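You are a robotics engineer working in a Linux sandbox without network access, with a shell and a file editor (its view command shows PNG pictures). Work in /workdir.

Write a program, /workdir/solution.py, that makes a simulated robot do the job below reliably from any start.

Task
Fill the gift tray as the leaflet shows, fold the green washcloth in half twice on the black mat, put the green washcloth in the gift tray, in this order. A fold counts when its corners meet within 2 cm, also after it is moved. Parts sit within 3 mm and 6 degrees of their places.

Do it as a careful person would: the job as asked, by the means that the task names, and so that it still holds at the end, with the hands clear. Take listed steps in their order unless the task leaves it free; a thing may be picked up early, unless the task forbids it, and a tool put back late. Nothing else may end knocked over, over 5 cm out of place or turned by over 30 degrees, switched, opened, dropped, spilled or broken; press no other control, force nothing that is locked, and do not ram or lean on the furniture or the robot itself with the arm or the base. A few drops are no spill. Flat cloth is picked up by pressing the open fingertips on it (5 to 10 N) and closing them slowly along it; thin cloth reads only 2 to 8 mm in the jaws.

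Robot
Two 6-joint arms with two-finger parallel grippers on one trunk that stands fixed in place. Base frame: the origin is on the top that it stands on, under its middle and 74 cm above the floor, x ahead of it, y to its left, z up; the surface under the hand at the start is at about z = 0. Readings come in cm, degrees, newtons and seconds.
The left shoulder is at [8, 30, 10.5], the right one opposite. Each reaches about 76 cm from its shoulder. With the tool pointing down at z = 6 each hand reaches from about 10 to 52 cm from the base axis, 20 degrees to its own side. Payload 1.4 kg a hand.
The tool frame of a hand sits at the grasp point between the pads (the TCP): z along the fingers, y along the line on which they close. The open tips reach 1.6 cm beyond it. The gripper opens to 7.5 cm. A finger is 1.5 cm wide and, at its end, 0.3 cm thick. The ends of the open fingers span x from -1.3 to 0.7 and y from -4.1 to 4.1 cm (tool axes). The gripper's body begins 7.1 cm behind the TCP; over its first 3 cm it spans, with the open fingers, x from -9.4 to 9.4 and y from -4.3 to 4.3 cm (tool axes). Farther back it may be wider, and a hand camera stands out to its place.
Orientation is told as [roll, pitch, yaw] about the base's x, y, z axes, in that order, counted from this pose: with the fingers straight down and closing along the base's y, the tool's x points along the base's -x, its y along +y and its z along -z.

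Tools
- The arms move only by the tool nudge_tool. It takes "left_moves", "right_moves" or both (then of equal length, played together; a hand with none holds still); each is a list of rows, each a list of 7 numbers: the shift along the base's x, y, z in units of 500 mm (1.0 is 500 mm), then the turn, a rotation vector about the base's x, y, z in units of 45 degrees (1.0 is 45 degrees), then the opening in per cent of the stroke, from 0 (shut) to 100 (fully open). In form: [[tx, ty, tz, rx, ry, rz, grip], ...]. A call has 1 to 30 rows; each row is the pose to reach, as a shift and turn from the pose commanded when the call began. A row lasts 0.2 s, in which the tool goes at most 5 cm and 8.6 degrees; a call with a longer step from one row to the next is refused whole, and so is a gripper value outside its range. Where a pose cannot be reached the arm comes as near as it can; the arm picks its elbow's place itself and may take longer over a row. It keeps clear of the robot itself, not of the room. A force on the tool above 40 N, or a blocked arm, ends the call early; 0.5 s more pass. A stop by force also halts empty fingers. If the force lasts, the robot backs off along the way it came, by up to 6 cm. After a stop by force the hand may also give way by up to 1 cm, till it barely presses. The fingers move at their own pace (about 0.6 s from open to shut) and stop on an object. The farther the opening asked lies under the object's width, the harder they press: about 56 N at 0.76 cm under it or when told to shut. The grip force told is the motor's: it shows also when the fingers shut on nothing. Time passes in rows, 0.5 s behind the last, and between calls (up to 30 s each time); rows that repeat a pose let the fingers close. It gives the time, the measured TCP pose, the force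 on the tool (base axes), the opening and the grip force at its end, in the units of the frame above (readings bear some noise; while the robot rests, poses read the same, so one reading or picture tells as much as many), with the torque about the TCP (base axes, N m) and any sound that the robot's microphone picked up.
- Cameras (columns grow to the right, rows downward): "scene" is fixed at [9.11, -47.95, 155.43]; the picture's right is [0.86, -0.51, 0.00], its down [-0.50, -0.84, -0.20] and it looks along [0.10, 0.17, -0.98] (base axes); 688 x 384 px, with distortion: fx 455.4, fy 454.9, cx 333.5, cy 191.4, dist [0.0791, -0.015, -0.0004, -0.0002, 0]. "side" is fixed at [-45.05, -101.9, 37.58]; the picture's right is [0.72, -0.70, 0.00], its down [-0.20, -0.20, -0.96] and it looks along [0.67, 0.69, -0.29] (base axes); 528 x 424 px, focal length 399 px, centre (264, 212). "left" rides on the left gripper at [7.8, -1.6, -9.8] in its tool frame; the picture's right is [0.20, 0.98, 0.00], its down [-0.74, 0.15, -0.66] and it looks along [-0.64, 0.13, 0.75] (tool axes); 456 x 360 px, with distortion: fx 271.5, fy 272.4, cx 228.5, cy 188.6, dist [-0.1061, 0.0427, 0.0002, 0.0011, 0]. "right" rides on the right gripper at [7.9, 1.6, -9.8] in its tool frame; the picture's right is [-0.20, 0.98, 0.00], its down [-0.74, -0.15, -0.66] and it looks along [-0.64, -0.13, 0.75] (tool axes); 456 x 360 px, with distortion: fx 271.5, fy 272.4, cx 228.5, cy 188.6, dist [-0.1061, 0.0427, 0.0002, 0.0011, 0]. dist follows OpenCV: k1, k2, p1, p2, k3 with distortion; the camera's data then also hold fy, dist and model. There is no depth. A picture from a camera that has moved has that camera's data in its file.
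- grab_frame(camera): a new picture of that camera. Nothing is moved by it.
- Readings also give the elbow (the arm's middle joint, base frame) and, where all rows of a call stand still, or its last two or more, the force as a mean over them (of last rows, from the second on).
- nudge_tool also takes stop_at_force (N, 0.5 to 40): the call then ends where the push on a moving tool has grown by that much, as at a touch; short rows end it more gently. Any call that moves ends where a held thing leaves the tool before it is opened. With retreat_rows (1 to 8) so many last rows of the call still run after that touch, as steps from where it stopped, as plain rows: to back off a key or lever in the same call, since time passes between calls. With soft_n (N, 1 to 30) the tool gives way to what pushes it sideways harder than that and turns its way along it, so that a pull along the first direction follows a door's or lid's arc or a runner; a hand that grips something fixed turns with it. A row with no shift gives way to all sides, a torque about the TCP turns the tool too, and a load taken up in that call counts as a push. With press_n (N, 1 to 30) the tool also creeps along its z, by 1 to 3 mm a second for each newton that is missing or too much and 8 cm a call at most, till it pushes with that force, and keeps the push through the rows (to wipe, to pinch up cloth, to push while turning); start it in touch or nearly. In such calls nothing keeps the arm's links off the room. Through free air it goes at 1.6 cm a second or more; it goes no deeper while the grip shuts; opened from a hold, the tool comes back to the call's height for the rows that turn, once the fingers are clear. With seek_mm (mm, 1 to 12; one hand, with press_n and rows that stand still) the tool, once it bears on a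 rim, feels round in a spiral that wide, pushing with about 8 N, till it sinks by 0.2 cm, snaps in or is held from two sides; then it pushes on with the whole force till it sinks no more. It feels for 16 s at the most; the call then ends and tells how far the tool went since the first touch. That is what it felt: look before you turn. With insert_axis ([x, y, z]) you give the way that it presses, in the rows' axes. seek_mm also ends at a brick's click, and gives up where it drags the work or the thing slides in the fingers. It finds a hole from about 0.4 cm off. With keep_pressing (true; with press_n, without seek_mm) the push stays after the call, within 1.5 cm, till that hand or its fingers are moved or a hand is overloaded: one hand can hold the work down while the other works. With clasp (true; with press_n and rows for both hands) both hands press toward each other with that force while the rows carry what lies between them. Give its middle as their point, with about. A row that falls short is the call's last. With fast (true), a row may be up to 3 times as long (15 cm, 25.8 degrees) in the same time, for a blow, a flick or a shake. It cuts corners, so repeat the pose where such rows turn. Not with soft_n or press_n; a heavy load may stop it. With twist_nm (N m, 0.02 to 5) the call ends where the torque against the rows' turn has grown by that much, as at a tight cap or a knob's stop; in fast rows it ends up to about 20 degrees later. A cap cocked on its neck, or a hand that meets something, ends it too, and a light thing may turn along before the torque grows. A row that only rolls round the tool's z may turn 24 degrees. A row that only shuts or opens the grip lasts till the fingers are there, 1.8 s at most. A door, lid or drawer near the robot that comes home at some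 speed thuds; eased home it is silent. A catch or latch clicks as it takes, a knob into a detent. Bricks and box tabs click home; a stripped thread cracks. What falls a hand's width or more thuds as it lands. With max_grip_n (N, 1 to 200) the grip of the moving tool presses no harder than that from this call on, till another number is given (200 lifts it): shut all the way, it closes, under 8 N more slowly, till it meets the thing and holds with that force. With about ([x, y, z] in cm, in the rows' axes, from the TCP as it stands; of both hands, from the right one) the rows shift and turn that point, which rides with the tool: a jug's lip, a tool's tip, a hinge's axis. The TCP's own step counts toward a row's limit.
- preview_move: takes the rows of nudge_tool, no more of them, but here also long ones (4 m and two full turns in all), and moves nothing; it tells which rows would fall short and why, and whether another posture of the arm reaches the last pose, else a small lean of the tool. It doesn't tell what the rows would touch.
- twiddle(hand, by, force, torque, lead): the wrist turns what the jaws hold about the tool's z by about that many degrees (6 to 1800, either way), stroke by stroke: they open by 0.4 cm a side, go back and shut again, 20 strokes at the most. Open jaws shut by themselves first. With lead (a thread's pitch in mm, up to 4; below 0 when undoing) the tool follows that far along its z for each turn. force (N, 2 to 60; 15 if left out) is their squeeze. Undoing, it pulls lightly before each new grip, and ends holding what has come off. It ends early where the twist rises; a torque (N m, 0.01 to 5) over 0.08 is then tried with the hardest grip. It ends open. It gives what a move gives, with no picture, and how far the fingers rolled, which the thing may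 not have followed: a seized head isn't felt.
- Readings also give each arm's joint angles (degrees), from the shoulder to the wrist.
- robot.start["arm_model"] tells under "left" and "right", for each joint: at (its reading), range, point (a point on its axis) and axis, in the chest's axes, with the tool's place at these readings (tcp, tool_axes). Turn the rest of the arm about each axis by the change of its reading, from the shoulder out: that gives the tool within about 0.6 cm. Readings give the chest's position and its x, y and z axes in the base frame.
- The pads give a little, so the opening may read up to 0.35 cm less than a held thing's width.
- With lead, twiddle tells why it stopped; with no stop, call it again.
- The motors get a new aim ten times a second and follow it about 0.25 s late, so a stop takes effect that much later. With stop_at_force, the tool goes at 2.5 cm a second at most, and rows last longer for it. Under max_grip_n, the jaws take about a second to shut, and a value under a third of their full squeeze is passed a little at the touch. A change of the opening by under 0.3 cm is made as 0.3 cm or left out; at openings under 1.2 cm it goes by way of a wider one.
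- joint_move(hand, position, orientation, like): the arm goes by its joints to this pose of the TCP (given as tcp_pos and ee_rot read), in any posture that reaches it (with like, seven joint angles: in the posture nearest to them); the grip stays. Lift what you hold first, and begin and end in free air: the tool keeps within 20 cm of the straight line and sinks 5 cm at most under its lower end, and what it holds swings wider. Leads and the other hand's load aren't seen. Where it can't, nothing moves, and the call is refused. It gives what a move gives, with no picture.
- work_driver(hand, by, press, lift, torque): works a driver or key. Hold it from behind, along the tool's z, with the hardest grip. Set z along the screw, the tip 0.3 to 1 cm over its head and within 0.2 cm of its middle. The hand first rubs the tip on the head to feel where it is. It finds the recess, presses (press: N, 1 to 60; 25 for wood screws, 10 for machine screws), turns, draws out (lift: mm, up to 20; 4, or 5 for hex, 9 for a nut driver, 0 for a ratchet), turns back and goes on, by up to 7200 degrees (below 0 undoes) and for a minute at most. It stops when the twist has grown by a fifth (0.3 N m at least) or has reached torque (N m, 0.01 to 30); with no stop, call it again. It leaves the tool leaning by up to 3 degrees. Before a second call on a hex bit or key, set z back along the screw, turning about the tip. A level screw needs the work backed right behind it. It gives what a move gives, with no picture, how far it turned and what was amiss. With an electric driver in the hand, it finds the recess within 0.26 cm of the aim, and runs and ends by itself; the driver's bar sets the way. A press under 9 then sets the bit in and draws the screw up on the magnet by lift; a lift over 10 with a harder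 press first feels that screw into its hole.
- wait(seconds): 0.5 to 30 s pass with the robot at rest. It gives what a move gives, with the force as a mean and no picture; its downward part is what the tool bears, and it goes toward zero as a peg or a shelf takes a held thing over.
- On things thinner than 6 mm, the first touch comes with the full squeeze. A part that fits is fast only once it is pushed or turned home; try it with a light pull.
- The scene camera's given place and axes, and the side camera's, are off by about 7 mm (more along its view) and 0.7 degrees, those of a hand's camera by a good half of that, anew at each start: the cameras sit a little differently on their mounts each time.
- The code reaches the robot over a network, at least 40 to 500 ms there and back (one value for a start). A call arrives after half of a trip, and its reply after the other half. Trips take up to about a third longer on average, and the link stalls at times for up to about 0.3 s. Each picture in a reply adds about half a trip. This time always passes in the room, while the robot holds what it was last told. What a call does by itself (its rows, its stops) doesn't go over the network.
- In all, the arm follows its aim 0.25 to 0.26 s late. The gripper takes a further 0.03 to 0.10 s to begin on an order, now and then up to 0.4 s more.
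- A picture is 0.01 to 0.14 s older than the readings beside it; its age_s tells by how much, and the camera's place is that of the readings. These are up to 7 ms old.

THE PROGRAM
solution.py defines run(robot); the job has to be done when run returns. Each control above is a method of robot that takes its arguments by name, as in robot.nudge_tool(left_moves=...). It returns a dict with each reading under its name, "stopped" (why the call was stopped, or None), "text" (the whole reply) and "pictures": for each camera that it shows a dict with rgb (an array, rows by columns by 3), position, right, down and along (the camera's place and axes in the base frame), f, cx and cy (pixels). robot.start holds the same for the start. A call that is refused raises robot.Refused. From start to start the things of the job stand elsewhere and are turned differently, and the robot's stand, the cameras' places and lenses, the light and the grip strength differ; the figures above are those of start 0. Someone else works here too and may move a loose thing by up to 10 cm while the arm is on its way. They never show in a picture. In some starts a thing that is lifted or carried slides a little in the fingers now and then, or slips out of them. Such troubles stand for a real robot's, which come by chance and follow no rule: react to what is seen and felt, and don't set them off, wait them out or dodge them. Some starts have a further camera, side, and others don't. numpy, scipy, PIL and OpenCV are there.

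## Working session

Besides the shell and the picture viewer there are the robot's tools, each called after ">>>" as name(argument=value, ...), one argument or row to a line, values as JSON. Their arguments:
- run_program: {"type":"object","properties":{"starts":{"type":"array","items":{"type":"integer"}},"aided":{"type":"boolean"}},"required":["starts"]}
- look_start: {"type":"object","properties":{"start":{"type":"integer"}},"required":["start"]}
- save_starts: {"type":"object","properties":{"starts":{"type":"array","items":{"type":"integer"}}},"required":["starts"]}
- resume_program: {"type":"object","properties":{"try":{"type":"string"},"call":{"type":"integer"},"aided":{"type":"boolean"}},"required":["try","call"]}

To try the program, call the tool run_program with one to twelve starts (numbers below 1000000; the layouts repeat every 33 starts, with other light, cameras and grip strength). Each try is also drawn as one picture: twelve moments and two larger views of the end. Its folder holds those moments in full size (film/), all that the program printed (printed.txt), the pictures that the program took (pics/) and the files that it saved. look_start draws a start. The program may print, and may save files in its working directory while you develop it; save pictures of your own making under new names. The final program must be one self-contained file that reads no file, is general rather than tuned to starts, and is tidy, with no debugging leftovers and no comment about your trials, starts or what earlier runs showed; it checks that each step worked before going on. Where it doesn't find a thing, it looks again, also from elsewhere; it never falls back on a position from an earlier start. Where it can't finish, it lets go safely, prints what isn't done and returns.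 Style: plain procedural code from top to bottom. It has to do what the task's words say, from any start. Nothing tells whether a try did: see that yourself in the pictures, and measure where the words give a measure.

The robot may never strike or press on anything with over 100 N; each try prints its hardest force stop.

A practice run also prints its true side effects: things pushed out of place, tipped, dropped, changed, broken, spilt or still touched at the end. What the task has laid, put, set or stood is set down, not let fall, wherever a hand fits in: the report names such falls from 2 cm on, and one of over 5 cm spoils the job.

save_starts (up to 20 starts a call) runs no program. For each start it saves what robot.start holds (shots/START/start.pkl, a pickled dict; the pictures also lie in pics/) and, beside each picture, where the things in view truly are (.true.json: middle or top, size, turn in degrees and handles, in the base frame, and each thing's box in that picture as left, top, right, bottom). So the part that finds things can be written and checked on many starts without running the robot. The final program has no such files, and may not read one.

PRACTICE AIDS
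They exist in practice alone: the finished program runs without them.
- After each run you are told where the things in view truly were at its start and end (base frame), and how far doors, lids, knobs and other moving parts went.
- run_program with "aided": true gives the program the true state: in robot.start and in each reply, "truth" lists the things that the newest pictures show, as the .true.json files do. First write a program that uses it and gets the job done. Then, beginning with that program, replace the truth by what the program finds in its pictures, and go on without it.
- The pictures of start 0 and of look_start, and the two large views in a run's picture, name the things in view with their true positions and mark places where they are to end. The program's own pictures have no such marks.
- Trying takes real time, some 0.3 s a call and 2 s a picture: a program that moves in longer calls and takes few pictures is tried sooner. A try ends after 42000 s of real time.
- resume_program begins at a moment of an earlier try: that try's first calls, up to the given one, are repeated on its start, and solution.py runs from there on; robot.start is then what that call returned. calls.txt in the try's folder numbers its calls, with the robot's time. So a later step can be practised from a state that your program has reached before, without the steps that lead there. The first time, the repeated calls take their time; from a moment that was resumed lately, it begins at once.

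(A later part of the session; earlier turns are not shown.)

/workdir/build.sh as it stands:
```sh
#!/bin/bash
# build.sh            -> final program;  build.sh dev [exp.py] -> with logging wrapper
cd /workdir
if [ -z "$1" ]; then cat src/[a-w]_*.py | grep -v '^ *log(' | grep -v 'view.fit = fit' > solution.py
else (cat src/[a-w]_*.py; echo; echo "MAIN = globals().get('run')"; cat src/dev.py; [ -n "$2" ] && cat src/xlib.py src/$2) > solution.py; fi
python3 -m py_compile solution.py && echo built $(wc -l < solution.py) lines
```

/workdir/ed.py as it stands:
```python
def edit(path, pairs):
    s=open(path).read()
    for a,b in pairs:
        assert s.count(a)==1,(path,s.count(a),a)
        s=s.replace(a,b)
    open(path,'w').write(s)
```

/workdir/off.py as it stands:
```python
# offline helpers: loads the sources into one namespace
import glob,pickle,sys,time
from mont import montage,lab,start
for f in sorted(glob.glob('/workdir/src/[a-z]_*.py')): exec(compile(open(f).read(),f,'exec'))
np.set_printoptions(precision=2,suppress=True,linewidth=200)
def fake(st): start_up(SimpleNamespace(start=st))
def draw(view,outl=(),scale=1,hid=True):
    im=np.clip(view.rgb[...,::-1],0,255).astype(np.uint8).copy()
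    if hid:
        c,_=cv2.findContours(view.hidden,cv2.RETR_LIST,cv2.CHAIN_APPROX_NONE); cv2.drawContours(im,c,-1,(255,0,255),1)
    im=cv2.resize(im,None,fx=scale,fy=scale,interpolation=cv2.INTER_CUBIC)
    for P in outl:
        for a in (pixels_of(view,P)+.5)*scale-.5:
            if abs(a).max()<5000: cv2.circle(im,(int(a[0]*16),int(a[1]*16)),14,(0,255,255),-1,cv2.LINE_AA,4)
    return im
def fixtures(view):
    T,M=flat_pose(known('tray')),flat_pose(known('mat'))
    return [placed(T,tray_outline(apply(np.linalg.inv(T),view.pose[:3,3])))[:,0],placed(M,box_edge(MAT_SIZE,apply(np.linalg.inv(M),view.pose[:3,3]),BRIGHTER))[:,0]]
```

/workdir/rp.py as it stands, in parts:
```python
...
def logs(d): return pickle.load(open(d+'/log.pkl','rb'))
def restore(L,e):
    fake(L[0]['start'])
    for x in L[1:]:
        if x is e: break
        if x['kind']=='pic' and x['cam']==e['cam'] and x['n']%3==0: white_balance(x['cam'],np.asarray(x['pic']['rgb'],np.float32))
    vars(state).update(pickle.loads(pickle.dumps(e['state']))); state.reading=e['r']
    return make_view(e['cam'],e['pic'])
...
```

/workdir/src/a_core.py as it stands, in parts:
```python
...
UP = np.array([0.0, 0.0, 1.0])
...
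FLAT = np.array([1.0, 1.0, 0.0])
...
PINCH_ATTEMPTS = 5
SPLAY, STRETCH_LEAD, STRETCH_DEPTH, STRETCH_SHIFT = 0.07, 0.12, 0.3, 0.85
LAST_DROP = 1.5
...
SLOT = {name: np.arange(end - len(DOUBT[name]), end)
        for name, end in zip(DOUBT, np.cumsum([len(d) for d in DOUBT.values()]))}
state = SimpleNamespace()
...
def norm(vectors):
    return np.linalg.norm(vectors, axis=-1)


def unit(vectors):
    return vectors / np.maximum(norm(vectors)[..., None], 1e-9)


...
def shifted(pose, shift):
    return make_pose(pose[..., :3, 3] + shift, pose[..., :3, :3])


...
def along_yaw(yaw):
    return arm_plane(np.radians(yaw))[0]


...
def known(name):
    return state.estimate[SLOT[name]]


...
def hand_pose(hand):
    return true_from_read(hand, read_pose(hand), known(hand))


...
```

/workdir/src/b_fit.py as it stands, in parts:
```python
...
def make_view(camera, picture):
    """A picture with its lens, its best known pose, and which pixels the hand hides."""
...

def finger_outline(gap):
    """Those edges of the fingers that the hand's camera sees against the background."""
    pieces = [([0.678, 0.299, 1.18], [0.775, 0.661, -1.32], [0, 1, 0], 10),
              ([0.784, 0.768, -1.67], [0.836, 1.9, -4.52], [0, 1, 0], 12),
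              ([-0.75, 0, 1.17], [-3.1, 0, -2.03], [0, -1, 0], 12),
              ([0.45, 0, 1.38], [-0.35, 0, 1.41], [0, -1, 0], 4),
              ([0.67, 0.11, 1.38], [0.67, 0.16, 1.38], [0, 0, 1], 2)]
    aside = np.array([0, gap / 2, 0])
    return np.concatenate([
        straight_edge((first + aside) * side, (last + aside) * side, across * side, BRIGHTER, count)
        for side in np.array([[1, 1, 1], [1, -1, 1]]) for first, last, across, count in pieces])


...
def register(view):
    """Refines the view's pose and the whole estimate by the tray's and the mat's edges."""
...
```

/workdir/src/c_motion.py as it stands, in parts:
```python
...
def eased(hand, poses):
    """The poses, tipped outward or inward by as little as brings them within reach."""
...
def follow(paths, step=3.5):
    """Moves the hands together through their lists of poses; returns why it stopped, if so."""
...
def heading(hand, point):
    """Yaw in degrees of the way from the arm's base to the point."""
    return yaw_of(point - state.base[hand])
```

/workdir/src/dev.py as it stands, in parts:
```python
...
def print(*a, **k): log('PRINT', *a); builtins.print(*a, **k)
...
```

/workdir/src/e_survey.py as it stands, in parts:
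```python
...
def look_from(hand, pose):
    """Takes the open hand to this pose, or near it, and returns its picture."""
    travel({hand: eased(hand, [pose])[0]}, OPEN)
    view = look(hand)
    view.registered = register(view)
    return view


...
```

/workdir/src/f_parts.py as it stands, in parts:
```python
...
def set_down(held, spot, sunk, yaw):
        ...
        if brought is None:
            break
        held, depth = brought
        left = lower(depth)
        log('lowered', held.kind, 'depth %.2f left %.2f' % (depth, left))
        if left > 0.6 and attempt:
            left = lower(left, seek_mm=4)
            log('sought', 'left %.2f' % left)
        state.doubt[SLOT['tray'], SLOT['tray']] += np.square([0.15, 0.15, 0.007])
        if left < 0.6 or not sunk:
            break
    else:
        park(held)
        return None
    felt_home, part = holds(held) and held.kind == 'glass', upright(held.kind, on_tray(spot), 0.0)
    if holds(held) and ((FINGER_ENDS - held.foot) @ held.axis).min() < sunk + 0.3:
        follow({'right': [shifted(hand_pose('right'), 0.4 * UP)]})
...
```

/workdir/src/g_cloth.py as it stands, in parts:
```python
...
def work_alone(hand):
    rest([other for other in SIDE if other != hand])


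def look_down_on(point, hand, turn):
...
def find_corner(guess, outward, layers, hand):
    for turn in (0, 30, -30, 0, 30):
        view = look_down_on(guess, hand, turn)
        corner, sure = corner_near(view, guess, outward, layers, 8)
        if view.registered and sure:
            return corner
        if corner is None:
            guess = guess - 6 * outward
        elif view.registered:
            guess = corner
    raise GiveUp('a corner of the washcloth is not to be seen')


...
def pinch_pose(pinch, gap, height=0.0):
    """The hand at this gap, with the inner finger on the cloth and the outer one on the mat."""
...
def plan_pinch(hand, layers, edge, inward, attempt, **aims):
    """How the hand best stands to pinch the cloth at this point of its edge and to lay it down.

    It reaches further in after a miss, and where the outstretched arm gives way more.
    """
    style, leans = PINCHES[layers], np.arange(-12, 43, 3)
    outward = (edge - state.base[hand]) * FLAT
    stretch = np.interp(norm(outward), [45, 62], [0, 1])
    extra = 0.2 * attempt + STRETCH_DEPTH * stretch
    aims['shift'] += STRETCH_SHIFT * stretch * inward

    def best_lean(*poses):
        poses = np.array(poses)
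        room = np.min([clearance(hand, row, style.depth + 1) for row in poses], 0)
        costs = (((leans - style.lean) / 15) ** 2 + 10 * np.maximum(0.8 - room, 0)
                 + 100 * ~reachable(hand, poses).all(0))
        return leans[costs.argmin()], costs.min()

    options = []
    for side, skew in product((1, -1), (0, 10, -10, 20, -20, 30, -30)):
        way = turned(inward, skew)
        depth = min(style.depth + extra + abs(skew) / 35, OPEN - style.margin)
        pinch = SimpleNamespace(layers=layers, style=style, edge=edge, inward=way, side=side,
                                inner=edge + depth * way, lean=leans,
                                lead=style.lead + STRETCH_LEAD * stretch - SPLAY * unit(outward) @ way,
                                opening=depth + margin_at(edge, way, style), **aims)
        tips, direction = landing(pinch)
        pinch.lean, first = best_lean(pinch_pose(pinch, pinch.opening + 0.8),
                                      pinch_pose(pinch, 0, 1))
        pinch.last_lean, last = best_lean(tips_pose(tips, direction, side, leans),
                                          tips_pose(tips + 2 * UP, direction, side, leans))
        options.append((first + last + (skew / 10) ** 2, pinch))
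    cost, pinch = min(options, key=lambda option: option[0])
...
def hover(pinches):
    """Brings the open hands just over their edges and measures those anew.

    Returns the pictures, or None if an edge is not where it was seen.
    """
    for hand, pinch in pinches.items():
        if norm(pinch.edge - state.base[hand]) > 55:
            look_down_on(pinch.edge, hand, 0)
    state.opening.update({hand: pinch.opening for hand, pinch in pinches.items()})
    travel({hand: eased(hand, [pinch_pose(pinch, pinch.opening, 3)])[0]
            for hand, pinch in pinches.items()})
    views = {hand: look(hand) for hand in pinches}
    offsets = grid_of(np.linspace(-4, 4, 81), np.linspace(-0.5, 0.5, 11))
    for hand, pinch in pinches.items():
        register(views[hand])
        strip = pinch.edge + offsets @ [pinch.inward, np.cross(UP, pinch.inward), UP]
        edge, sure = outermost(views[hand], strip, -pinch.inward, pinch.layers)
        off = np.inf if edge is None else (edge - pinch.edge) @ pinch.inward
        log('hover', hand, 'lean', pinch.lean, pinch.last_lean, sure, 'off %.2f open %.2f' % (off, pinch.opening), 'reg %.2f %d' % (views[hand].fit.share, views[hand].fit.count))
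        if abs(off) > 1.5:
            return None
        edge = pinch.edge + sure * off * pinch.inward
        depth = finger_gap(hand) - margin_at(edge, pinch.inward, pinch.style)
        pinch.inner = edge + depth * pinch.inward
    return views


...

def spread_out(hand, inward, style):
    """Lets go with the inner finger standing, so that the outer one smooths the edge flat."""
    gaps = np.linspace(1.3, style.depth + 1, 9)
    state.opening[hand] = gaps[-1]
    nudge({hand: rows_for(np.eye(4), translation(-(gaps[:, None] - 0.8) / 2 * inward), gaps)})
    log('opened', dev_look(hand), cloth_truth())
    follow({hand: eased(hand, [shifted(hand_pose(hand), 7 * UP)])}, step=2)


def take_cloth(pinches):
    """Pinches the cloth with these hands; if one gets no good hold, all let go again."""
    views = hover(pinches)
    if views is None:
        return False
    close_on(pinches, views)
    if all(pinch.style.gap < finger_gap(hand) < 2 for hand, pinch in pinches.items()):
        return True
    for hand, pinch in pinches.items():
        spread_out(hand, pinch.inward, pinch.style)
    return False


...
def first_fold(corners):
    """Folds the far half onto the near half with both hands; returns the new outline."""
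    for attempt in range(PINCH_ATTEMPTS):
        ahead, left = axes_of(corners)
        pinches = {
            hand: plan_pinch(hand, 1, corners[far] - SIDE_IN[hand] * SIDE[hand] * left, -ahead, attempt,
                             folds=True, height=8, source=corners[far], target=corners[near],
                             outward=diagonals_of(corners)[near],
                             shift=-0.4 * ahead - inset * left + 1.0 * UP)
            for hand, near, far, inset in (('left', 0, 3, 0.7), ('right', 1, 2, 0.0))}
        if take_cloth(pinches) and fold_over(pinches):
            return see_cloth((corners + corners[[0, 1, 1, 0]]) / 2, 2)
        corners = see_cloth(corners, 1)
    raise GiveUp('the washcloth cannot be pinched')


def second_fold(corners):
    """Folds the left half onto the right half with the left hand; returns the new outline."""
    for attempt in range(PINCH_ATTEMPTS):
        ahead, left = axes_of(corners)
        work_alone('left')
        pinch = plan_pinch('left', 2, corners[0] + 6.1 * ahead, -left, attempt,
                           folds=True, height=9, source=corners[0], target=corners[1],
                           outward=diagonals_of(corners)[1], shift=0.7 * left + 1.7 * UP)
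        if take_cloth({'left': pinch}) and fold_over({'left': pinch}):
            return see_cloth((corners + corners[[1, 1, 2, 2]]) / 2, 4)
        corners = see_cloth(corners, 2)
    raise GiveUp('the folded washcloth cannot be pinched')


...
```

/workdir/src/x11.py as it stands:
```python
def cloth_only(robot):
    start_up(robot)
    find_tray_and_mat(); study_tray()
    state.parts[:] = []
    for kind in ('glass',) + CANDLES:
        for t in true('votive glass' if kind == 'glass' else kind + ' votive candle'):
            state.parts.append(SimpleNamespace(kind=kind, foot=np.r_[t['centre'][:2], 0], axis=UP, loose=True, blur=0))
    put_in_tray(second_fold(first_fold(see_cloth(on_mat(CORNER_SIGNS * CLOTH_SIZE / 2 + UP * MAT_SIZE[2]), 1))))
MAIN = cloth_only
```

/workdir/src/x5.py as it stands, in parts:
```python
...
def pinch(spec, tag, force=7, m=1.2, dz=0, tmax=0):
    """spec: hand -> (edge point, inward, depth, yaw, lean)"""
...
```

```bash
cd /workdir && cat > e1.py <<'EOF'
from ed import edit
edit('src/a_core.py', [("= 0.07, 0.12, 0.3, 0.85", "= 0.07, 0.12, 0.3, 0.7")])
edit('src/b_fit.py', [("def finger_outline(gap):", '''def doubt_tray(distance):
    """Allows for the tray having been pushed by about this much."""
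    state.doubt[SLOT['tray'], SLOT['tray']] += np.square([distance, distance, distance / 20])


def finger_outline(gap):''')])
edit('src/f_parts.py', [("state.doubt[SLOT['tray'], SLOT['tray']] += np.square([0.15, 0.15, 0.007])", "doubt_tray(0.15)")])
edit('src/g_cloth.py', [
 ("shift=-0.4 * ahead - inset * left + 1.0 * UP)", "shift=-0.5 * ahead - inset * left + 1.0 * UP)"),
 ("shift=0.7 * left + 1.7 * UP)", "shift=0.15 * left + 1.7 * UP)"),
 ("""        if corner is None:
            guess = guess - 6 * outward
        elif view.registered:
            guess = corner
""", """        if not view.registered:
            doubt_tray(1.0)
        if corner is None:
            guess = guess - 6 * outward
        elif view.registered:
            guess = corner
"""),
 ("""        if norm(pinch.edge - state.base[hand]) > 55:
            look_down_on(pinch.edge, hand, 0)
""", """        if pinch.stretch > 0.5:
            work_alone(hand)
            look_from(hand, shifted(pinch_pose(pinch, pinch.opening, 7), -8 * pinch.radial))
"""),
 ("""    outward = (edge - state.base[hand]) * FLAT
    stretch = np.interp(norm(outward), [45, 62], [0, 1])
""", """    radial = along_yaw(heading(hand, edge))
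    stretch = np.interp((edge - state.base[hand]) @ radial, [45, 62], [0, 1])
"""),
 ("inner=edge + depth * way, lean=leans,\n", "inner=edge + depth * way, lean=leans, radial=radial, stretch=stretch,\n"),
 ("SPLAY * unit(outward) @ way", "SPLAY * radial @ way"),
 ("""    if views is None:
        return False
""", """    if views is None:
        raise_hands(pinches)
        return False
"""),
 ("    follow({hand: eased(hand, [shifted(hand_pose(hand), 7 * UP)])}, step=2)\n", "    raise_hands([hand])\n"),
 ("def spread_out(hand, inward, style):", '''def raise_hands(hands):
    follow({hand: eased(hand, [shifted(hand_pose(hand), 7 * UP)]) for hand in hands}, step=2)


def spread_out(hand, inward, style):'''),
])
EOF
python3 e1.py && cat > t75.py <<'EOF'
from rp import *
L=logs('runs/025_start118'); ims=[]
P=[e for e in L if e['kind']=='pic' and e['n']>=101]
v=restore(L,P[0])
for e in P:
    state.reading=e['r']; v=make_view(e['cam'],e['pic'])
    ok=register(v); print(e['n'],ok,round(v.fit.share,2),v.fit.count,known('tray'),known('mat'))
    if not ok: doubt_tray(1.0)
EOF
python3 t75.py; cat t27.py | head -50
```

```text
101 False 0.42 106 [29.03 -1.53  0.01] [29.66 32.09  0.01]
103 True 0.77 153 [29.19 -2.69 -0.01] [29.66 32.09  0.01]
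105 True 0.98 184 [28.98 -2.72 -0.01] [29.68 32.08  0.01]
107 True 0.91 221 [28.94 -2.73 -0.01] [29.69 32.08  0.01]
109 True 0.99 177 [28.89 -2.73 -0.01] [29.7  32.08  0.01]
# kinematic dry run of the cloth steps
from t15 import *
import off
G=off.__dict__
def log(*a): pass
G['log']=log; G['TRUE_MAT']=lambda:0; G['dev_look']=lambda h:0; G['cloth_truth']=lambda:''
class Fake:
    def nudge_tool(s,**k):
        r=dict(state.reading); r['stopped']=None; msg=[]
        for h in SIDE:
            if h+'_moves' not in k: continue
            R=np.array(k[h+'_moves']); o=read_pose(h); assert len(R)<=30
            P=make_pose(o[:3,3]+R[:,:3]*50,Rotation.from_rotvec(R[:,3:6]*45,degrees=True).as_matrix()@o[:3,:3]); A=np.concatenate([[o],P])
            assert np.linalg.norm(np.diff(A[:,:3,3],axis=0),axis=1).max()<=5 and np.linalg.norm(turn_between(A[:-1],A[1:]),axis=1).max()<=8.6
            if 'press_n' in k and not R[:,:6].any(): P=shifted(P,UP*(0.9+(dy_z[0])-apply(P[-1],[0,0,1.4])[2]))
            g=max(R[-1,6]*.075,.8); c=clearance(h,P,max(g,finger_gap(h))); j=np.degrees(joints_of(h,P))
            import inspect; who=[f.function for f in inspect.stack(0)[1:7] if f.function not in('nudge','follow','travel','grip')][:2]
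            if c.min()<1.5 or not reachable(h,P).all(): print('  ',who,h,len(R),'clear %.1f at'%c.min(),P[c.argmin(),:3,3],'' if reachable(h,P).all() else j[reachable(h,P).argmin()])
            r[h+'_tcp_pos']=P[-1,:3,3]; r[h+'_ee_rot']=Rotation.from_matrix(P[-1,:3,:3]@POINTING_DOWN).as_euler('xyz',degrees=True); r[h+'_finger_gap']=g
        N[0]+=len(R)*.2+.7
        return r
dy_z=[0]
for s in (0,13):
    setup(s); N=[0]; dy=30*(s==13); state.robot=Fake()
    state.parts=[SimpleNamespace(kind=k,foot=on_tray(r*[1,1,0]+UP*SEAT_HEIGHT[k]),axis=UP,loose=False,blur=0) for r in RECESSES for k in('glass','blue')]
    G['look']=lambda h:SimpleNamespace(camera=h,pose=hand_pose(h)@camera_in_tool(h),fit=SimpleNamespace(share=1,count=1))
    G['register']=lambda v:True
    G['outermost']=lambda v,g,o,l:(g.mean((0,1)),True)
    pp=plan_pinch
    def spy(*a,**k):
        t=time.time(); p=pp(*a,**k); print(a[0],p.layers,'side',p.side,'in',p.inward[:2],'lean',p.lean,p.last_lean,p.edge,p.opening,*landing(p),'%.1fs'%(time.time()-t)); return p
    G['plan_pinch']=spy
    print('start',s); put_in_tray(second_fold(first_fold(see_cloth(on_mat(CORNER_SIGNS*CLOTH_SIZE/2+UP*MAT_SIZE[2]),1)))); clear_hands(); print('time',N)
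    G['plan_pinch']=pp
```

```bash
cd /workdir && python3 t27.py 2>&1 | cut -c1-200 | tail -60 && ./build.sh dev x11.py
```

```text
start 0
left 1 side 1 in [-1.  0.] lean 18 18 [43.95 14.35  0.3 ] 4.1 [18.35 13.65  1.3 ] [-1.  0.  0.] 0.4s
right 1 side -1 in [-1.  0.] lean 18 18 [ 43.95 -11.35   0.3 ] 4.1 [ 18.35 -11.35   1.3 ] [-1.  0.  0.] 0.4s
left 2 side 1 in [ 0. -1.] lean 3 3 [21.75 15.65  0.3 ] 4.95 [21.75 -8.9   2.  ] [ 0. -1.  0.] 0.5s
right 4 side -1 in [-0.  1.] lean 6 6 [ 18.05 -12.65   0.3 ] 6.5 [ 25.74 -30.43   1.9 ] [0.09 1.   0.  ] 0.5s
   ['spread_out', 'lay_in_bay'] right 9 clear 0.7 at [ 25.35 -33.23   2.29] 
   ['raise_hands', 'spread_out'] right 4 clear 0.8 at [ 25.35 -33.23   4.04] 
time [114.30000000000003]
start 13
left 1 side -1 in [-1.  0.] lean 18 18 [43.95 44.35  0.3 ] 4.1 [18.35 43.65  1.3 ] [-1.  0.  0.] 0.3s
right 1 side -1 in [-0.94  0.34] lean 36 18 [43.95 18.65  0.3 ] 5.016123184774772 [18.28 20.04  1.3 ] [-0.94 -0.34  0.  ] 0.4s
left 2 side 1 in [ 0. -1.] lean 3 3 [21.75 45.65  0.3 ] 4.95 [21.75 21.1   2.  ] [ 0. -1.  0.] 0.4s
left 4 side -1 in [-0.  1.] lean 6 6 [18.05 17.35  0.3 ] 6.5 [25.74 -0.43  1.9 ] [0.09 1.   0.  ] 0.4s
   ['spread_out', 'lay_in_bay'] left 9 clear 0.7 at [25.35 -3.23  2.29] 
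   ['raise_hands', 'spread_out'] left 4 clear 0.8 at [25.35 -3.23  4.04] 
time [120.79999999999998]
built 2166 lines
```

>>> run_program(
  starts=[118,178,211,217,222,244,250,255,201,202,205,209],
  aided=true,
)

```text
start 118: the program ran to its end; ended at 150 s after 91 calls; force stops 0; side effects: none; picture: runs/026_start118/film.png
truly, at the start (base frame, cm): votive glass middle [35.7, -24.2, 1.8], turned 9.0 degrees; pink votive candle middle [19.0, -39.6, 3.4], turned 53.0 degrees; votive glass middle [44.7, -40.7, 1.8], turned -91.0 degrees; cream votive candle middle [49.3, -26.6, 3.4], turned 111.0 degrees; votive glass middle [24.9, -22.3, 1.8], turned 18.0 degrees; purple votive candle middle [16.7, -24.6, 3.4], turned 151.0 degrees; votive glass middle [11.7, -13.1, 1.8], turned 172.0 degrees; blue votive candle middle [-4.0, -13.9, 3.4], turned -118.0 degrees; green washcloth middle [29.9, 31.4, 0.6], its own corners [[14.9, 45.6, 0.6], [15.6, 17.5, 0.6], [44.0, 17.7, 0.6], [43.3, 45.8, 0.6]], 100% lying open; black mat top [29.8, 31.5, 0.3], turned -90.0 degrees; gift tray top [28.8, 1.6, 0.6], turned -90.0 degrees; gift tray middle [28.8, -2.0, 1.4], turned -90.0 degrees; leaflet middle [56.7, 5.0, 13.3], turned -90.0 degrees; waxed wick middle [72.0, -30.7, 6.5], turned 90.0 degrees; waxed wick middle [72.0, -25.9, 6.5], turned 90.0 degrees; waxed wick middle [72.0, -35.5, 6.5], turned 90.0 degrees
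truly, at the end (base frame, cm): votive glass middle [35.7, -24.2, 1.8], turned 9.0 degrees; pink votive candle middle [19.0, -39.6, 3.4], turned 53.0 degrees; votive glass middle [44.7, -40.7, 1.8], turned -91.0 degrees; cream votive candle middle [49.3, -26.6, 3.4], turned 111.0 degrees; votive glass middle [24.9, -22.3, 1.8], turned 18.0 degrees; purple votive candle middle [16.7, -24.6, 3.4], turned 151.0 degrees; votive glass middle [11.7, -13.1, 1.8], turned 172.0 degrees; blue votive candle middle [-4.0, -13.9, 3.4], turned -118.0 degrees; green washcloth middle [29.0, 2.8, 1.8], its own corners [[23.8, -4.1, 3.4], [23.9, -4.7, 0.9], [23.6, -4.5, 1.9], [24.5, -5.3, 1.9]], 27% lying open; black mat top [29.8, 31.5, 0.3], turned -90.0 degrees; gift tray top [28.8, 1.6, 0.6], turned -90.0 degrees; gift tray middle [28.8, -2.0, 1.4], turned -90.0 degrees; leaflet middle [56.7, 5.0, 13.3], turned -90.0 degrees; waxed wick middle [72.0, -25.9, 6.5], turned 90.0 degrees

start 178: the program ran to its end; ended at 168 s after 92 calls; force stops 0; side effects: none; picture: runs/026_start178/film.png
truly, at the start (base frame, cm): votive glass middle [11.4, -13.8, 1.8], turned 115.0 degrees; pink votive candle middle [21.2, -30.0, 3.4], turned 126.0 degrees; votive glass middle [27.4, -20.6, 1.8], turned 86.0 degrees; cream votive candle middle [40.4, -20.9, 3.4], turned -73.0 degrees; votive glass middle [54.9, -22.4, 1.8], turned 16.0 degrees; purple votive candle middle [33.2, -41.9, 3.4], turned 178.0 degrees; votive glass middle [31.2, -30.9, 1.8], turned 52.0 degrees; blue votive candle middle [22.0, -37.7, 3.4], turned 178.0 degrees; green washcloth middle [29.9, 31.4, 0.6], its own corners [[14.9, 45.6, 0.6], [15.6, 17.5, 0.6], [44.0, 17.7, 0.6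], [43.3, 45.8, 0.6]], 100% lying open; black mat top [29.8, 31.5, 0.3], turned -90.0 degrees; gift tray top [28.8, 1.6, 0.6], turned -90.0 degrees; leaflet middle [56.3, 6.6, 13.3], turned -91.0 degrees; gift tray middle [28.8, -2.0, 1.4], turned -90.0 degrees; waxed wick middle [72.0, -30.7, 6.5], turned 90.0 degrees; waxed wick middle [72.0, -25.9, 6.5], turned 90.0 degrees; waxed wick middle [72.0, -35.5, 6.5], turned 90.0 degrees
truly, at the end (base frame, cm): votive glass middle [11.4, -13.8, 1.8], turned 115.0 degrees; pink votive candle middle [21.2, -30.0, 3.4], turned 126.0 degrees; votive glass middle [27.4, -20.6, 1.8], turned 86.0 degrees; cream votive candle middle [40.4, -20.9, 3.4], turned -73.0 degrees; votive glass middle [54.9, -22.4, 1.8], turned 16.0 degrees; purple votive candle middle [33.2, -41.9, 3.4], turned 178.0 degrees; votive glass middle [31.2, -30.9, 1.8], turned 52.0 degrees; blue votive candle middle [22.0, -37.7, 3.4], turned 178.0 degrees; green washcloth middle [29.4, 2.8, 2.0], its own corners [[24.1, -4.6, 3.3], [24.4, -4.6, 0.9], [24.1, -5.2, 1.3], [24.9, -5.3, 2.1]], 26% lying open; black mat top [29.8, 31.5, 0.3], turned -90.0 degrees; gift tray top [28.8, 1.6, 0.6], turned -90.0 degrees; gift tray middle [28.8, -2.0, 1.4], turned -90.0 degrees; leaflet middle [56.3, 6.6, 13.3], turned -91.0 degrees; candle lid middle [72.8, -9.0, 8.2], turned 110.0 degrees; waxed wick middle [72.0, -25.9, 6.5], turned 90.0 degrees

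start 211: the program ran to its end; ended at 188 s after 89 calls; force stops 0; side effects: none; picture: runs/026_start211/film.png
truly, at the start (base frame, cm): votive glass middle [11.4, -13.8, 1.8], turned 115.0 degrees; pink votive candle middle [21.2, -30.0, 3.4], turned 126.0 degrees; votive glass middle [27.4, -20.6, 1.8], turned 86.0 degrees; cream votive candle middle [40.4, -20.9, 3.4], turned -73.0 degrees; votive glass middle [54.9, -22.4, 1.8], turned 16.0 degrees; purple votive candle middle [33.2, -41.9, 3.4], turned 178.0 degrees; votive glass middle [31.2, -30.9, 1.8], turned 52.0 degrees; blue votive candle middle [22.0, -37.7, 3.4], turned 178.0 degrees; green washcloth middle [29.9, 31.4, 0.6], its own corners [[14.9, 45.6, 0.6], [15.6, 17.5, 0.6], [44.0, 17.7, 0.6], [43.3, 45.8, 0.6]], 100% lying open; black mat top [29.8, 31.5, 0.3], turned -90.0 degrees; gift tray top [28.8, 1.6, 0.6], turned -90.0 degrees; leaflet middle [56.3, 6.6, 13.3], turned -91.0 degrees; gift tray middle [28.8, -2.0, 1.4], turned -90.0 degrees; waxed wick middle [72.0, -30.7, 6.5], turned 90.0 degrees; waxed wick middle [72.0, -25.9, 6.5], turned 90.0 degrees; waxed wick middle [72.0, -35.5, 6.5], turned 90.0 degrees
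truly, at the end (base frame, cm): votive glass middle [11.4, -13.8, 1.8], turned 115.0 degrees; pink votive candle middle [21.2, -30.0, 3.4], turned 126.0 degrees; votive glass middle [27.4, -20.6, 1.8], turned 86.0 degrees; cream votive candle middle [40.4, -20.9, 3.4], turned -73.0 degrees; votive glass middle [54.9, -22.4, 1.8], turned 16.0 degrees; purple votive candle middle [33.2, -41.9, 3.4], turned 178.0 degrees; votive glass middle [31.2, -30.9, 1.8], turned 52.0 degrees; blue votive candle middle [22.0, -37.7, 3.4], turned 178.0 degrees; green washcloth middle [29.1, 3.4, 2.0], its own corners [[24.1, -4.0, 3.3], [24.2, -4.4, 0.9], [23.9, -4.5, 1.7], [24.5, -4.7, 2.3]], 26% lying open; black mat top [29.8, 31.5, 0.3], turned -90.0 degrees; gift tray top [28.8, 1.6, 0.6], turned -90.0 degrees; gift tray middle [28.8, -2.0, 1.4], turned -90.0 degrees; leaflet middle [56.3, 6.6, 13.3], turned -91.0 degrees; candle lid middle [72.8, -9.0, 8.2], turned 110.0 degrees; finished candle middle [72.8, -9.0, 4.3], turned 110.0 degrees; waxed wick middle [72.0, -25.9, 6.5], turned 90.0 degrees

start 217: the program ran to its end; ended at 160 s after 89 calls; force stops 0; side effects: none; picture: runs/026_start217/film.png
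truly, at the start (base frame, cm): votive glass middle [35.7, -24.2, 1.8], turned 9.0 degrees; pink votive candle middle [19.0, -39.6, 3.4], turned 53.0 degrees; votive glass middle [44.7, -40.7, 1.8], turned -91.0 degrees; cream votive candle middle [49.3, -26.6, 3.4], turned 111.0 degrees; votive glass middle [24.9, -22.3, 1.8], turned 18.0 degrees; purple votive candle middle [16.7, -24.6, 3.4], turned 151.0 degrees; votive glass middle [11.7, -13.1, 1.8], turned 172.0 degrees; blue votive candle middle [-4.0, -13.9, 3.4], turned -118.0 degrees; green washcloth middle [29.9, 31.4, 0.6], its own corners [[14.9, 45.6, 0.6], [15.6, 17.5, 0.6], [44.0, 17.7, 0.6], [43.3, 45.8, 0.6]], 100% lying open; black mat top [29.8, 31.5, 0.3], turned -90.0 degrees; gift tray top [28.8, 1.6, 0.6], turned -90.0 degrees; gift tray middle [28.8, -2.0, 1.4], turned -90.0 degrees; leaflet middle [56.7, 5.0, 13.3], turned -90.0 degrees; waxed wick middle [72.0, -30.7, 6.5], turned 90.0 degrees; waxed wick middle [72.0, -25.9, 6.5], turned 90.0 degrees; waxed wick middle [72.0, -35.5, 6.5], turned 90.0 degrees
truly, at the end (base frame, cm): votive glass middle [35.7, -24.2, 1.8], turned 9.0 degrees; pink votive candle middle [19.0, -39.6, 3.4], turned 53.0 degrees; votive glass middle [44.7, -40.7, 1.8], turned -91.0 degrees; cream votive candle middle [49.3, -26.6, 3.4], turned 111.0 degrees; votive glass middle [24.9, -22.3, 1.8], turned 18.0 degrees; purple votive candle middle [16.7, -24.6, 3.4], turned 151.0 degrees; votive glass middle [11.7, -13.1, 1.8], turned 172.0 degrees; blue votive candle middle [-4.0, -13.9, 3.4], turned -118.0 degrees; green washcloth middle [29.1, 3.1, 2.0], its own corners [[23.9, -4.2, 3.7], [24.0, -4.5, 0.9], [23.9, -4.5, 1.8], [24.8, -5.0, 1.8]],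 26% lying open; black mat top [29.8, 31.5, 0.3], turned -90.0 degrees; gift tray top [28.8, 1.6, 0.6], turned -90.0 degrees; gift tray middle [28.8, -2.0, 1.4], turned -90.0 degrees; leaflet middle [56.7, 5.0, 13.3], turned -90.0 degrees; waxed wick middle [72.0, -25.9, 6.5], turned 90.0 degrees

start 222: the program ran to its end; ended at 146 s after 91 calls; force stops 0; side effects: none; picture: runs/026_start222/film.png
truly, at the start (base frame, cm): votive glass middle [41.0, -30.2, 1.8], turned -65.0 degrees; pink votive candle middle [24.4, -38.7, 3.4], turned -125.0 degrees; votive glass middle [58.9, -28.3, 1.8], turned 29.0 degrees; cream votive candle middle [9.3, -12.8, 3.4], turned 41.0 degrees; votive glass middle [33.8, -42.2, 1.8], turned 137.0 degrees; purple votive candle middle [50.1, -20.2, 3.4], turned 82.0 degrees; votive glass middle [41.8, -22.2, 1.8], turned 89.0 degrees; blue votive candle middle [26.7, -23.9, 3.4], turned -41.0 degrees; green washcloth middle [30.2, 30.5, 0.6], its own corners [[15.0, 44.4, 0.6], [16.2, 16.3, 0.6], [44.5, 17.1, 0.6], [43.4, 45.2, 0.6]], 100% lying open; black mat top [29.8, 31.5, 0.3], turned -90.0 degrees; gift tray top [28.8, 1.6, 0.6], turned -90.0 degrees; gift tray middle [28.8, -2.0, 1.4], turned -90.0 degrees; leaflet middle [56.7, 5.0, 13.3], turned -90.0 degrees; waxed wick middle [72.0, -30.7, 6.5], turned 90.0 degrees; waxed wick middle [72.0, -25.9, 6.5], turned 90.0 degrees; waxed wick middle [72.0, -35.5, 6.5], turned 90.0 degrees
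truly, at the end (base frame, cm): votive glass middle [41.0, -30.2, 1.8], turned -65.0 degrees; pink votive candle middle [24.4, -38.7, 3.4], turned -125.0 degrees; votive glass middle [58.9, -28.3, 1.8], turned 29.0 degrees; cream votive candle middle [9.3, -12.8, 3.4], turned 41.0 degrees; votive glass middle [33.8, -42.2, 1.8], turned 137.0 degrees; purple votive candle middle [50.1, -20.2, 3.4], turned 82.0 degrees; votive glass middle [41.8, -22.2, 1.8], turned 89.0 degrees; blue votive candle middle [26.7, -23.9, 3.4], turned -41.0 degrees; green washcloth middle [29.1, 3.4, 2.2], its own corners [[23.4, -3.2, 4.5], [23.6, -1.3, 0.9], [23.6, -3.8, 1.8], [23.8, -4.0, 2.3]], 25% lying open; black mat top [29.8, 31.5, 0.3], turned -90.0 degrees; gift tray top [28.8, 1.6, 0.6], turned -90.0 degrees; gift tray middle [28.8, -2.0, 1.4], turned -90.0 degrees; leaflet middle [56.7, 5.0, 13.3], turned -90.0 degrees; candle lid middle [72.8, -9.0, 8.2], turned 110.0 degrees; finished candle middle [72.8, -9.0, 4.3], turned 110.0 degrees; waxed wick middle [72.0, -25.9, 6.5], turned 90.0 degrees

start 244: the program ran to its end; ended at 186 s after 91 calls; force stops 0; side effects: none; picture: runs/026_start244/film.png
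truly, at the start (base frame, cm): votive glass middle [11.4, -13.8, 1.8], turned 115.0 degrees; pink votive candle middle [21.2, -30.0, 3.4], turned 126.0 degrees; votive glass middle [27.4, -20.6, 1.8], turned 86.0 degrees; cream votive candle middle [40.4, -20.9, 3.4], turned -73.0 degrees; votive glass middle [54.9, -22.4, 1.8], turned 16.0 degrees; purple votive candle middle [33.2, -41.9, 3.4], turned 178.0 degrees; votive glass middle [31.2, -30.9, 1.8], turned 52.0 degrees; blue votive candle middle [22.0, -37.7, 3.4], turned 178.0 degrees; green washcloth middle [29.9, 31.4, 0.6], its own corners [[14.9, 45.6, 0.6], [15.6, 17.5, 0.6], [44.0, 17.7, 0.6], [43.3, 45.8, 0.6]], 100% lying open; black mat top [29.8, 31.5, 0.3], turned -90.0 degrees; gift tray top [28.8, 1.6, 0.6], turned -90.0 degrees; leaflet middle [56.3, 6.6, 13.3], turned -91.0 degrees; gift tray middle [28.8, -2.0, 1.4], turned -90.0 degrees; waxed wick middle [72.0, -30.7, 6.5], turned 90.0 degrees; waxed wick middle [72.0, -25.9, 6.5], turned 90.0 degrees; waxed wick middle [72.0, -35.5, 6.5], turned 90.0 degrees
truly, at the end (base frame, cm): votive glass middle [11.4, -13.8, 1.8], turned 115.0 degrees; pink votive candle middle [21.2, -30.0, 3.4], turned 126.0 degrees; votive glass middle [27.4, -20.6, 1.8], turned 86.0 degrees; cream votive candle middle [40.4, -20.9, 3.4], turned -73.0 degrees; votive glass middle [54.9, -22.4, 1.8], turned 16.0 degrees; purple votive candle middle [33.2, -41.9, 3.4], turned 178.0 degrees; votive glass middle [31.2, -30.9, 1.8], turned 52.0 degrees; blue votive candle middle [22.0, -37.7, 3.4], turned 178.0 degrees; green washcloth middle [29.3, 3.5, 2.0], its own corners [[23.9, -3.7, 3.5], [24.0, -3.7, 0.9], [23.7, -4.3, 1.3], [24.1, -4.3, 1.9]],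 26% lying open; black mat top [29.8, 31.5, 0.3], turned -90.0 degrees; gift tray top [28.8, 1.6, 0.6], turned -90.0 degrees; gift tray middle [28.8, -2.0, 1.4], turned -90.0 degrees; leaflet middle [56.3, 6.6, 13.3], turned -91.0 degrees; waxed wick middle [72.0, -25.9, 6.5], turned 90.0 degrees

start 250: the program ran to its end; ended at 190 s after 91 calls; force stops 0; side effects: none; picture: runs/026_start250/film.png
truly, at the start (base frame, cm): votive glass middle [35.7, -24.2, 1.8], turned 9.0 degrees; pink votive candle middle [19.0, -39.6, 3.4], turned 53.0 degrees; votive glass middle [44.7, -40.7, 1.8], turned -91.0 degrees; cream votive candle middle [49.3, -26.6, 3.4], turned 111.0 degrees; votive glass middle [24.9, -22.3, 1.8], turned 18.0 degrees; purple votive candle middle [16.7, -24.6, 3.4], turned 151.0 degrees; votive glass middle [11.7, -13.1, 1.8], turned 172.0 degrees; blue votive candle middle [-4.0, -13.9, 3.4], turned -118.0 degrees; green washcloth middle [29.9, 31.4, 0.6], its own corners [[14.9, 45.6, 0.6], [15.6, 17.5, 0.6], [44.0, 17.7, 0.6], [43.3, 45.8, 0.6]], 100% lying open; black mat top [29.8, 31.5, 0.3], turned -90.0 degrees; gift tray top [28.8, 1.6, 0.6], turned -90.0 degrees; gift tray middle [28.8, -2.0, 1.4], turned -90.0 degrees; leaflet middle [56.7, 5.0, 13.3], turned -90.0 degrees; waxed wick middle [72.0, -30.7, 6.5], turned 90.0 degrees; waxed wick middle [72.0, -25.9, 6.5], turned 90.0 degrees; waxed wick middle [72.0, -35.5, 6.5], turned 90.0 degrees
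truly, at the end (base frame, cm): votive glass middle [35.7, -24.2, 1.8], turned 9.0 degrees; pink votive candle middle [19.0, -39.6, 3.4], turned 53.0 degrees; votive glass middle [44.7, -40.7, 1.8], turned -91.0 degrees; cream votive candle middle [49.3, -26.6, 3.4], turned 111.0 degrees; votive glass middle [24.9, -22.3, 1.8], turned 18.0 degrees; purple votive candle middle [16.7, -24.6, 3.4], turned 151.0 degrees; votive glass middle [11.7, -13.1, 1.8], turned 172.0 degrees; blue votive candle middle [-4.0, -13.9, 3.4], turned -118.0 degrees; green washcloth middle [29.2, 3.2, 2.0], its own corners [[23.8, -4.1, 3.1], [24.2, -4.6, 0.9], [23.9, -4.4, 1.8], [24.8, -5.0, 1.8]], 26% lying open; black mat top [29.8, 31.5, 0.3], turned -90.0 degrees; gift tray top [28.8, 1.6, 0.6], turned -90.0 degrees; gift tray middle [28.8, -2.0, 1.4], turned -90.0 degrees; leaflet middle [56.7, 5.0, 13.3], turned -90.0 degrees; candle lid middle [72.8, -9.0, 8.2], turned 110.0 degrees; finished candle middle [72.8, -9.0, 4.3], turned 110.0 degrees; waxed wick middle [72.0, -25.9, 6.5], turned 90.0 degrees

start 255: the program ran to its end; ended at 149 s after 90 calls; force stops 0; side effects: none; picture: runs/026_start255/film.png
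truly, at the start (base frame, cm): votive glass middle [41.0, -30.2, 1.8], turned -65.0 degrees; pink votive candle middle [24.4, -38.7, 3.4], turned -125.0 degrees; votive glass middle [58.9, -28.3, 1.8], turned 29.0 degrees; cream votive candle middle [9.3, -12.8, 3.4], turned 41.0 degrees; votive glass middle [33.8, -42.2, 1.8], turned 137.0 degrees; purple votive candle middle [50.1, -20.2, 3.4], turned 82.0 degrees; votive glass middle [41.8, -22.2, 1.8], turned 89.0 degrees; blue votive candle middle [26.7, -23.9, 3.4], turned -41.0 degrees; green washcloth middle [30.2, 30.5, 0.6], its own corners [[15.0, 44.4, 0.6], [16.2, 16.3, 0.6], [44.5, 17.1, 0.6], [43.4, 45.2, 0.6]], 100% lying open; black mat top [29.8, 31.5, 0.3], turned -90.0 degrees; gift tray top [28.8, 1.6, 0.6], turned -90.0 degrees; gift tray middle [28.8, -2.0, 1.4], turned -90.0 degrees; leaflet middle [56.7, 5.0, 13.3], turned -90.0 degrees; waxed wick middle [72.0, -30.7, 6.5], turned 90.0 degrees; waxed wick middle [72.0, -25.9, 6.5], turned 90.0 degrees; waxed wick middle [72.0, -35.5, 6.5], turned 90.0 degrees
truly, at the end (base frame, cm): votive glass middle [41.0, -30.2, 1.8], turned -65.0 degrees; pink votive candle middle [24.4, -38.7, 3.4], turned -125.0 degrees; votive glass middle [58.9, -28.3, 1.8], turned 29.0 degrees; cream votive candle middle [9.3, -12.8, 3.4], turned 41.0 degrees; votive glass middle [33.8, -42.2, 1.8], turned 137.0 degrees; purple votive candle middle [50.1, -20.2, 3.4], turned 82.0 degrees; votive glass middle [41.8, -22.2, 1.8], turned 89.0 degrees; blue votive candle middle [26.7, -23.9, 3.4], turned -41.0 degrees; green washcloth middle [29.3, 3.1, 2.0], its own corners [[24.4, -4.1, 3.8], [24.2, -4.0, 0.9], [23.8, -4.8, 1.3], [24.4, -5.1, 1.7]], 27%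 lying open; black mat top [29.8, 31.5, 0.3], turned -90.0 degrees; gift tray top [28.8, 1.6, 0.6], turned -90.0 degrees; gift tray middle [28.8, -2.0, 1.4], turned -90.0 degrees; leaflet middle [56.7, 5.0, 13.3], turned -90.0 degrees; candle lid middle [72.8, -9.0, 8.2], turned 110.0 degrees; waxed wick middle [72.0, -25.9, 6.5], turned 90.0 degrees

start 201: the program ran to its end; ended at 135 s after 87 calls; force stops 0; side effects: none; picture: runs/026_start201/film.png
truly, at the start (base frame, cm): votive glass middle [23.8, -60.1, 1.8], turned -84.0 degrees; pink votive candle middle [26.3, -72.8, 3.4], turned 73.0 degrees; votive glass middle [16.4, -54.8, 1.8], turned -17.0 degrees; cream votive candle middle [4.7, -43.8, 3.4], turned -159.0 degrees; votive glass middle [38.2, -68.9, 1.8], turned -93.0 degrees; purple votive candle middle [31.1, -50.9, 3.4], turned 126.0 degrees; votive glass middle [59.6, -54.2, 1.8], turned -100.0 degrees; blue votive candle middle [13.4, -63.0, 3.4], turned 2.0 degrees; green washcloth middle [29.9, 1.4, 0.6], its own corners [[14.9, 15.6, 0.6], [15.6, -12.5, 0.6], [44.0, -12.3, 0.6], [43.3, 15.8, 0.6]], 100% lying open; black mat top [29.8, 1.5, 0.3], turned -90.0 degrees; gift tray top [28.8, -28.4, 0.6], turned -90.0 degrees; gift tray middle [28.8, -32.0, 1.4], turned -90.0 degrees; leaflet middle [56.7, -25.0, 13.3], turned -90.0 degrees; candle lid middle [72.8, -39.0, 8.2], turned 110.0 degrees; finished candle middle [72.8, -39.0, 4.3], turned 110.0 degrees; hot plate plug middle [76.2, 23.0, 6.2], turned 90.0 degrees
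truly, at the end (base frame, cm): votive glass middle [23.8, -60.1, 1.8], turned -84.0 degrees; pink votive candle middle [26.3, -72.8, 3.4], turned 73.0 degrees; votive glass middle [16.4, -54.8, 1.8], turned -17.0 degrees; cream votive candle middle [4.7, -43.8, 3.4], turned -159.0 degrees; votive glass middle [38.2, -68.9, 1.8], turned -93.0 degrees; purple votive candle middle [31.1, -50.9, 3.4], turned 126.0 degrees; votive glass middle [59.6, -54.2, 1.8], turned -100.0 degrees; blue votive candle middle [13.4, -63.0, 3.4], turned 2.0 degrees; green washcloth middle [28.9, -27.4, 2.0], its own corners [[23.2, -34.3, 3.5], [23.9, -34.9, 0.9], [24.1, -35.4, 1.2], [24.1, -35.5, 1.9]], 26% lying open; black mat top [29.8, 1.5, 0.3], turned -90.0 degrees; gift tray top [28.8, -28.4, 0.6], turned -90.0 degrees; gift tray middle [28.8, -32.0, 1.4], turned -90.0 degrees; leaflet middle [56.7, -25.0, 13.3], turned -90.0 degrees; candle lid middle [72.8, -39.0, 8.2], turned 110.0 degrees; finished candle middle [72.8, -39.0, 4.3], turned 110.0 degrees

start 202: the program ran to its end; ended at 130 s after 87 calls; force stops 0; side effects: none; picture: runs/026_start202/film.png
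truly, at the start (base frame, cm): votive glass middle [38.4, -58.1, 1.8], turned 178.0 degrees; pink votive candle middle [18.3, -58.5, 3.4], turned -116.0 degrees; votive glass middle [27.6, -54.5, 1.8], turned 91.0 degrees; cream votive candle middle [10.5, -67.3, 3.4], turned 68.0 degrees; votive glass middle [32.3, -68.3, 1.8], turned -134.0 degrees; purple votive candle middle [0.5, -45.8, 3.4], turned 48.0 degrees; votive glass middle [49.9, -64.0, 1.8], turned 133.0 degrees; blue votive candle middle [46.8, -55.6, 3.4], turned -12.0 degrees; green washcloth middle [29.9, 1.4, 0.6], its own corners [[14.9, 15.6, 0.6], [15.6, -12.5, 0.6], [44.0, -12.3, 0.6], [43.3, 15.8, 0.6]], 100% lying open; black mat top [29.8, 1.5, 0.3], turned -90.0 degrees; gift tray top [28.8, -28.4, 0.6], turned -90.0 degrees; probe thermometer middle [9.4, -80.0, 0.9], turned 0.0 degrees; jar lid middle [12.2, -88.8, 8.4], turned -150.0 degrees; candle jar middle [12.2, -88.8, 4.5], turned -150.0 degrees; gift tray middle [28.8, -32.0, 1.4], turned -90.0 degrees; copper tray middle [9.5, -89.5, 0.7], turned -88.0 degrees
truly, at the end (base frame, cm): votive glass middle [38.4, -58.1, 1.8], turned 178.0 degrees; pink votive candle middle [18.3, -58.5, 3.4], turned -116.0 degrees; votive glass middle [27.6, -54.5, 1.8], turned 91.0 degrees; cream votive candle middle [10.5, -67.3, 3.4], turned 68.0 degrees; votive glass middle [32.3, -68.3, 1.8], turned -134.0 degrees; purple votive candle middle [0.5, -45.8, 3.4], turned 48.0 degrees; votive glass middle [49.9, -64.0, 1.8], turned 133.0 degrees; blue votive candle middle [46.8, -55.6, 3.4], turned -12.0 degrees; green washcloth middle [29.0, -27.4, 2.0], its own corners [[23.4, -34.3, 3.5], [23.8, -34.7, 0.9], [23.9, -35.3, 1.2],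 [24.2, -35.3, 1.8]], 27% lying open; black mat top [29.8, 1.5, 0.3], turned -90.0 degrees; gift tray top [28.8, -28.4, 0.6], turned -90.0 degrees; gift tray middle [28.8, -32.0, 1.4], turned -90.0 degrees; leaflet middle [56.7, -25.0, 13.3], turned -90.0 degrees; candle lid middle [72.8, -39.0, 8.2], turned 110.0 degrees; finished candle middle [72.8, -39.0, 4.3], turned 110.0 degrees

start 205: the program ran to its end; ended at 139 s after 86 calls; force stops 0; side effects: none; picture: runs/026_start205/film.png
truly, at the start (base frame, cm): votive glass middle [7.6, -49.4, 1.8], turned 15.0 degrees; pink votive candle middle [24.3, -59.5, 3.4], turned -118.0 degrees; votive glass middle [12.1, -61.0, 1.8], turned 4.0 degrees; cream votive candle middle [12.7, -69.1, 3.4], turned -143.0 degrees; votive glass middle [36.8, -55.9, 1.8], turned 22.0 degrees; purple votive candle middle [45.4, -64.7, 3.4], turned 74.0 degrees; votive glass middle [44.8, -55.3, 1.8], turned 179.0 degrees; blue votive candle middle [32.1, -69.5, 3.4], turned -28.0 degrees; green washcloth middle [29.9, 1.4, 0.6], its own corners [[14.9, 15.6, 0.6], [15.6, -12.5, 0.6], [44.0, -12.3, 0.6], [43.3, 15.8, 0.6]], 100% lying open; black mat top [29.8, 1.5, 0.3], turned -90.0 degrees; gift tray top [28.8, -28.4, 0.6], turned -90.0 degrees; probe thermometer middle [9.4, -80.0, 0.9], turned 0.0 degrees; jar lid middle [12.2, -88.8, 8.4], turned -150.0 degrees; candle jar middle [12.2, -88.8, 4.5], turned -150.0 degrees; copper tray middle [9.5, -89.5, 0.7], turned -88.0 degrees; plastic beaker middle [4.9, -90.0, 3.5], turned -58.0 degrees
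truly, at the end (base frame, cm): votive glass middle [7.6, -49.4, 1.8], turned 15.0 degrees; pink votive candle middle [27.2, -55.3, 3.4], turned -116.0 degrees; votive glass middle [12.1, -61.0, 1.8], turned 4.0 degrees; cream votive candle middle [12.7, -69.1, 3.4], turned -143.0 degrees; votive glass middle [36.8, -55.9, 1.8], turned 22.0 degrees; purple votive candle middle [45.4, -64.7, 3.4], turned 74.0 degrees; votive glass middle [44.8, -55.3, 1.8], turned 179.0 degrees; blue votive candle middle [32.1, -69.5, 3.4], turned -28.0 degrees; green washcloth middle [28.8, -27.4, 2.0], its own corners [[23.6, -34.1, 3.4], [23.8, -34.9, 0.9], [23.9, -35.6, 1.2], [24.6, -35.7, 1.7]], 26% lying open; black mat top [29.8, 1.5, 0.3], turned -90.0 degrees; gift tray top [28.8, -28.4, 0.6], turned -90.0 degrees; gift tray middle [28.8, -32.0, 1.4], turned -90.0 degrees; leaflet middle [56.7, -25.0, 13.3], turned -90.0 degrees

start 209: the program ran to its end; ended at 147 s after 89 calls; force stops 0; side effects: none; picture: runs/026_start209/film.png
truly, at the start (base frame, cm): votive glass middle [45.0, -70.2, 1.8], turned -4.0 degrees; pink votive candle middle [39.4, -58.7, 3.4], turned -59.0 degrees; votive glass middle [5.5, -47.8, 1.8], turned -130.0 degrees; cream votive candle middle [37.5, -51.3, 3.4], turned 83.0 degrees; votive glass middle [15.1, -52.8, 1.8], turned -149.0 degrees; purple votive candle middle [30.7, -61.0, 3.4], turned 167.0 degrees; votive glass middle [28.1, -71.2, 1.8], turned -75.0 degrees; blue votive candle middle [11.9, -64.5, 3.4], turned 26.0 degrees; green washcloth middle [30.2, 0.7, 0.6], its own corners [[14.9, 14.6, 0.6], [16.2, -13.5, 0.6], [44.6, -12.7, 0.6], [43.3, 15.4, 0.6]], 100% lying open; black mat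 top [29.8, 1.5, 0.3], turned -90.0 degrees; gift tray top [28.8, -28.4, 0.6], turned -90.0 degrees; probe thermometer middle [9.4, -80.0, 0.9], turned 0.0 degrees; jar lid middle [12.2, -88.8, 8.4], turned -150.0 degrees; candle jar middle [12.2, -88.8, 4.5], turned -150.0 degrees; gift tray middle [28.8, -32.0, 1.4], turned -90.0 degrees; copper tray middle [9.5, -89.5, 0.7], turned -88.0 degrees
truly, at the end (base frame, cm): votive glass middle [45.0, -70.2, 1.8], turned -4.0 degrees; pink votive candle middle [39.4, -58.7, 3.4], turned -59.0 degrees; votive glass middle [5.5, -47.8, 1.8], turned -130.0 degrees; cream votive candle middle [37.5, -51.3, 3.4], turned 83.0 degrees; votive glass middle [15.1, -52.8, 1.8], turned -149.0 degrees; purple votive candle middle [30.7, -61.0, 3.4], turned 167.0 degrees; votive glass middle [28.1, -71.2, 1.8], turned -75.0 degrees; blue votive candle middle [3.7, -59.2, 3.4], turned 30.0 degrees; green washcloth middle [29.3, -26.7, 2.1], its own corners [[23.5, -33.3, 4.8], [23.5, -31.6, 0.9], [23.8, -33.6, 1.8], [24.2, -34.6, 1.8]], 25% lying open; black mat top [29.8, 1.5, 0.3], turned -90.0 degrees; gift tray top [28.8, -28.4, 0.6], turned -90.0 degrees; gift tray middle [28.8, -32.0, 1.4], turned -90.0 degrees; leaflet middle [56.7, -25.0, 13.3], turned -90.0 degrees; candle lid middle [72.8, -39.0, 8.2], turned 110.0 degrees; finished candle middle [72.8, -39.0, 4.3], turned 110.0 degrees
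```

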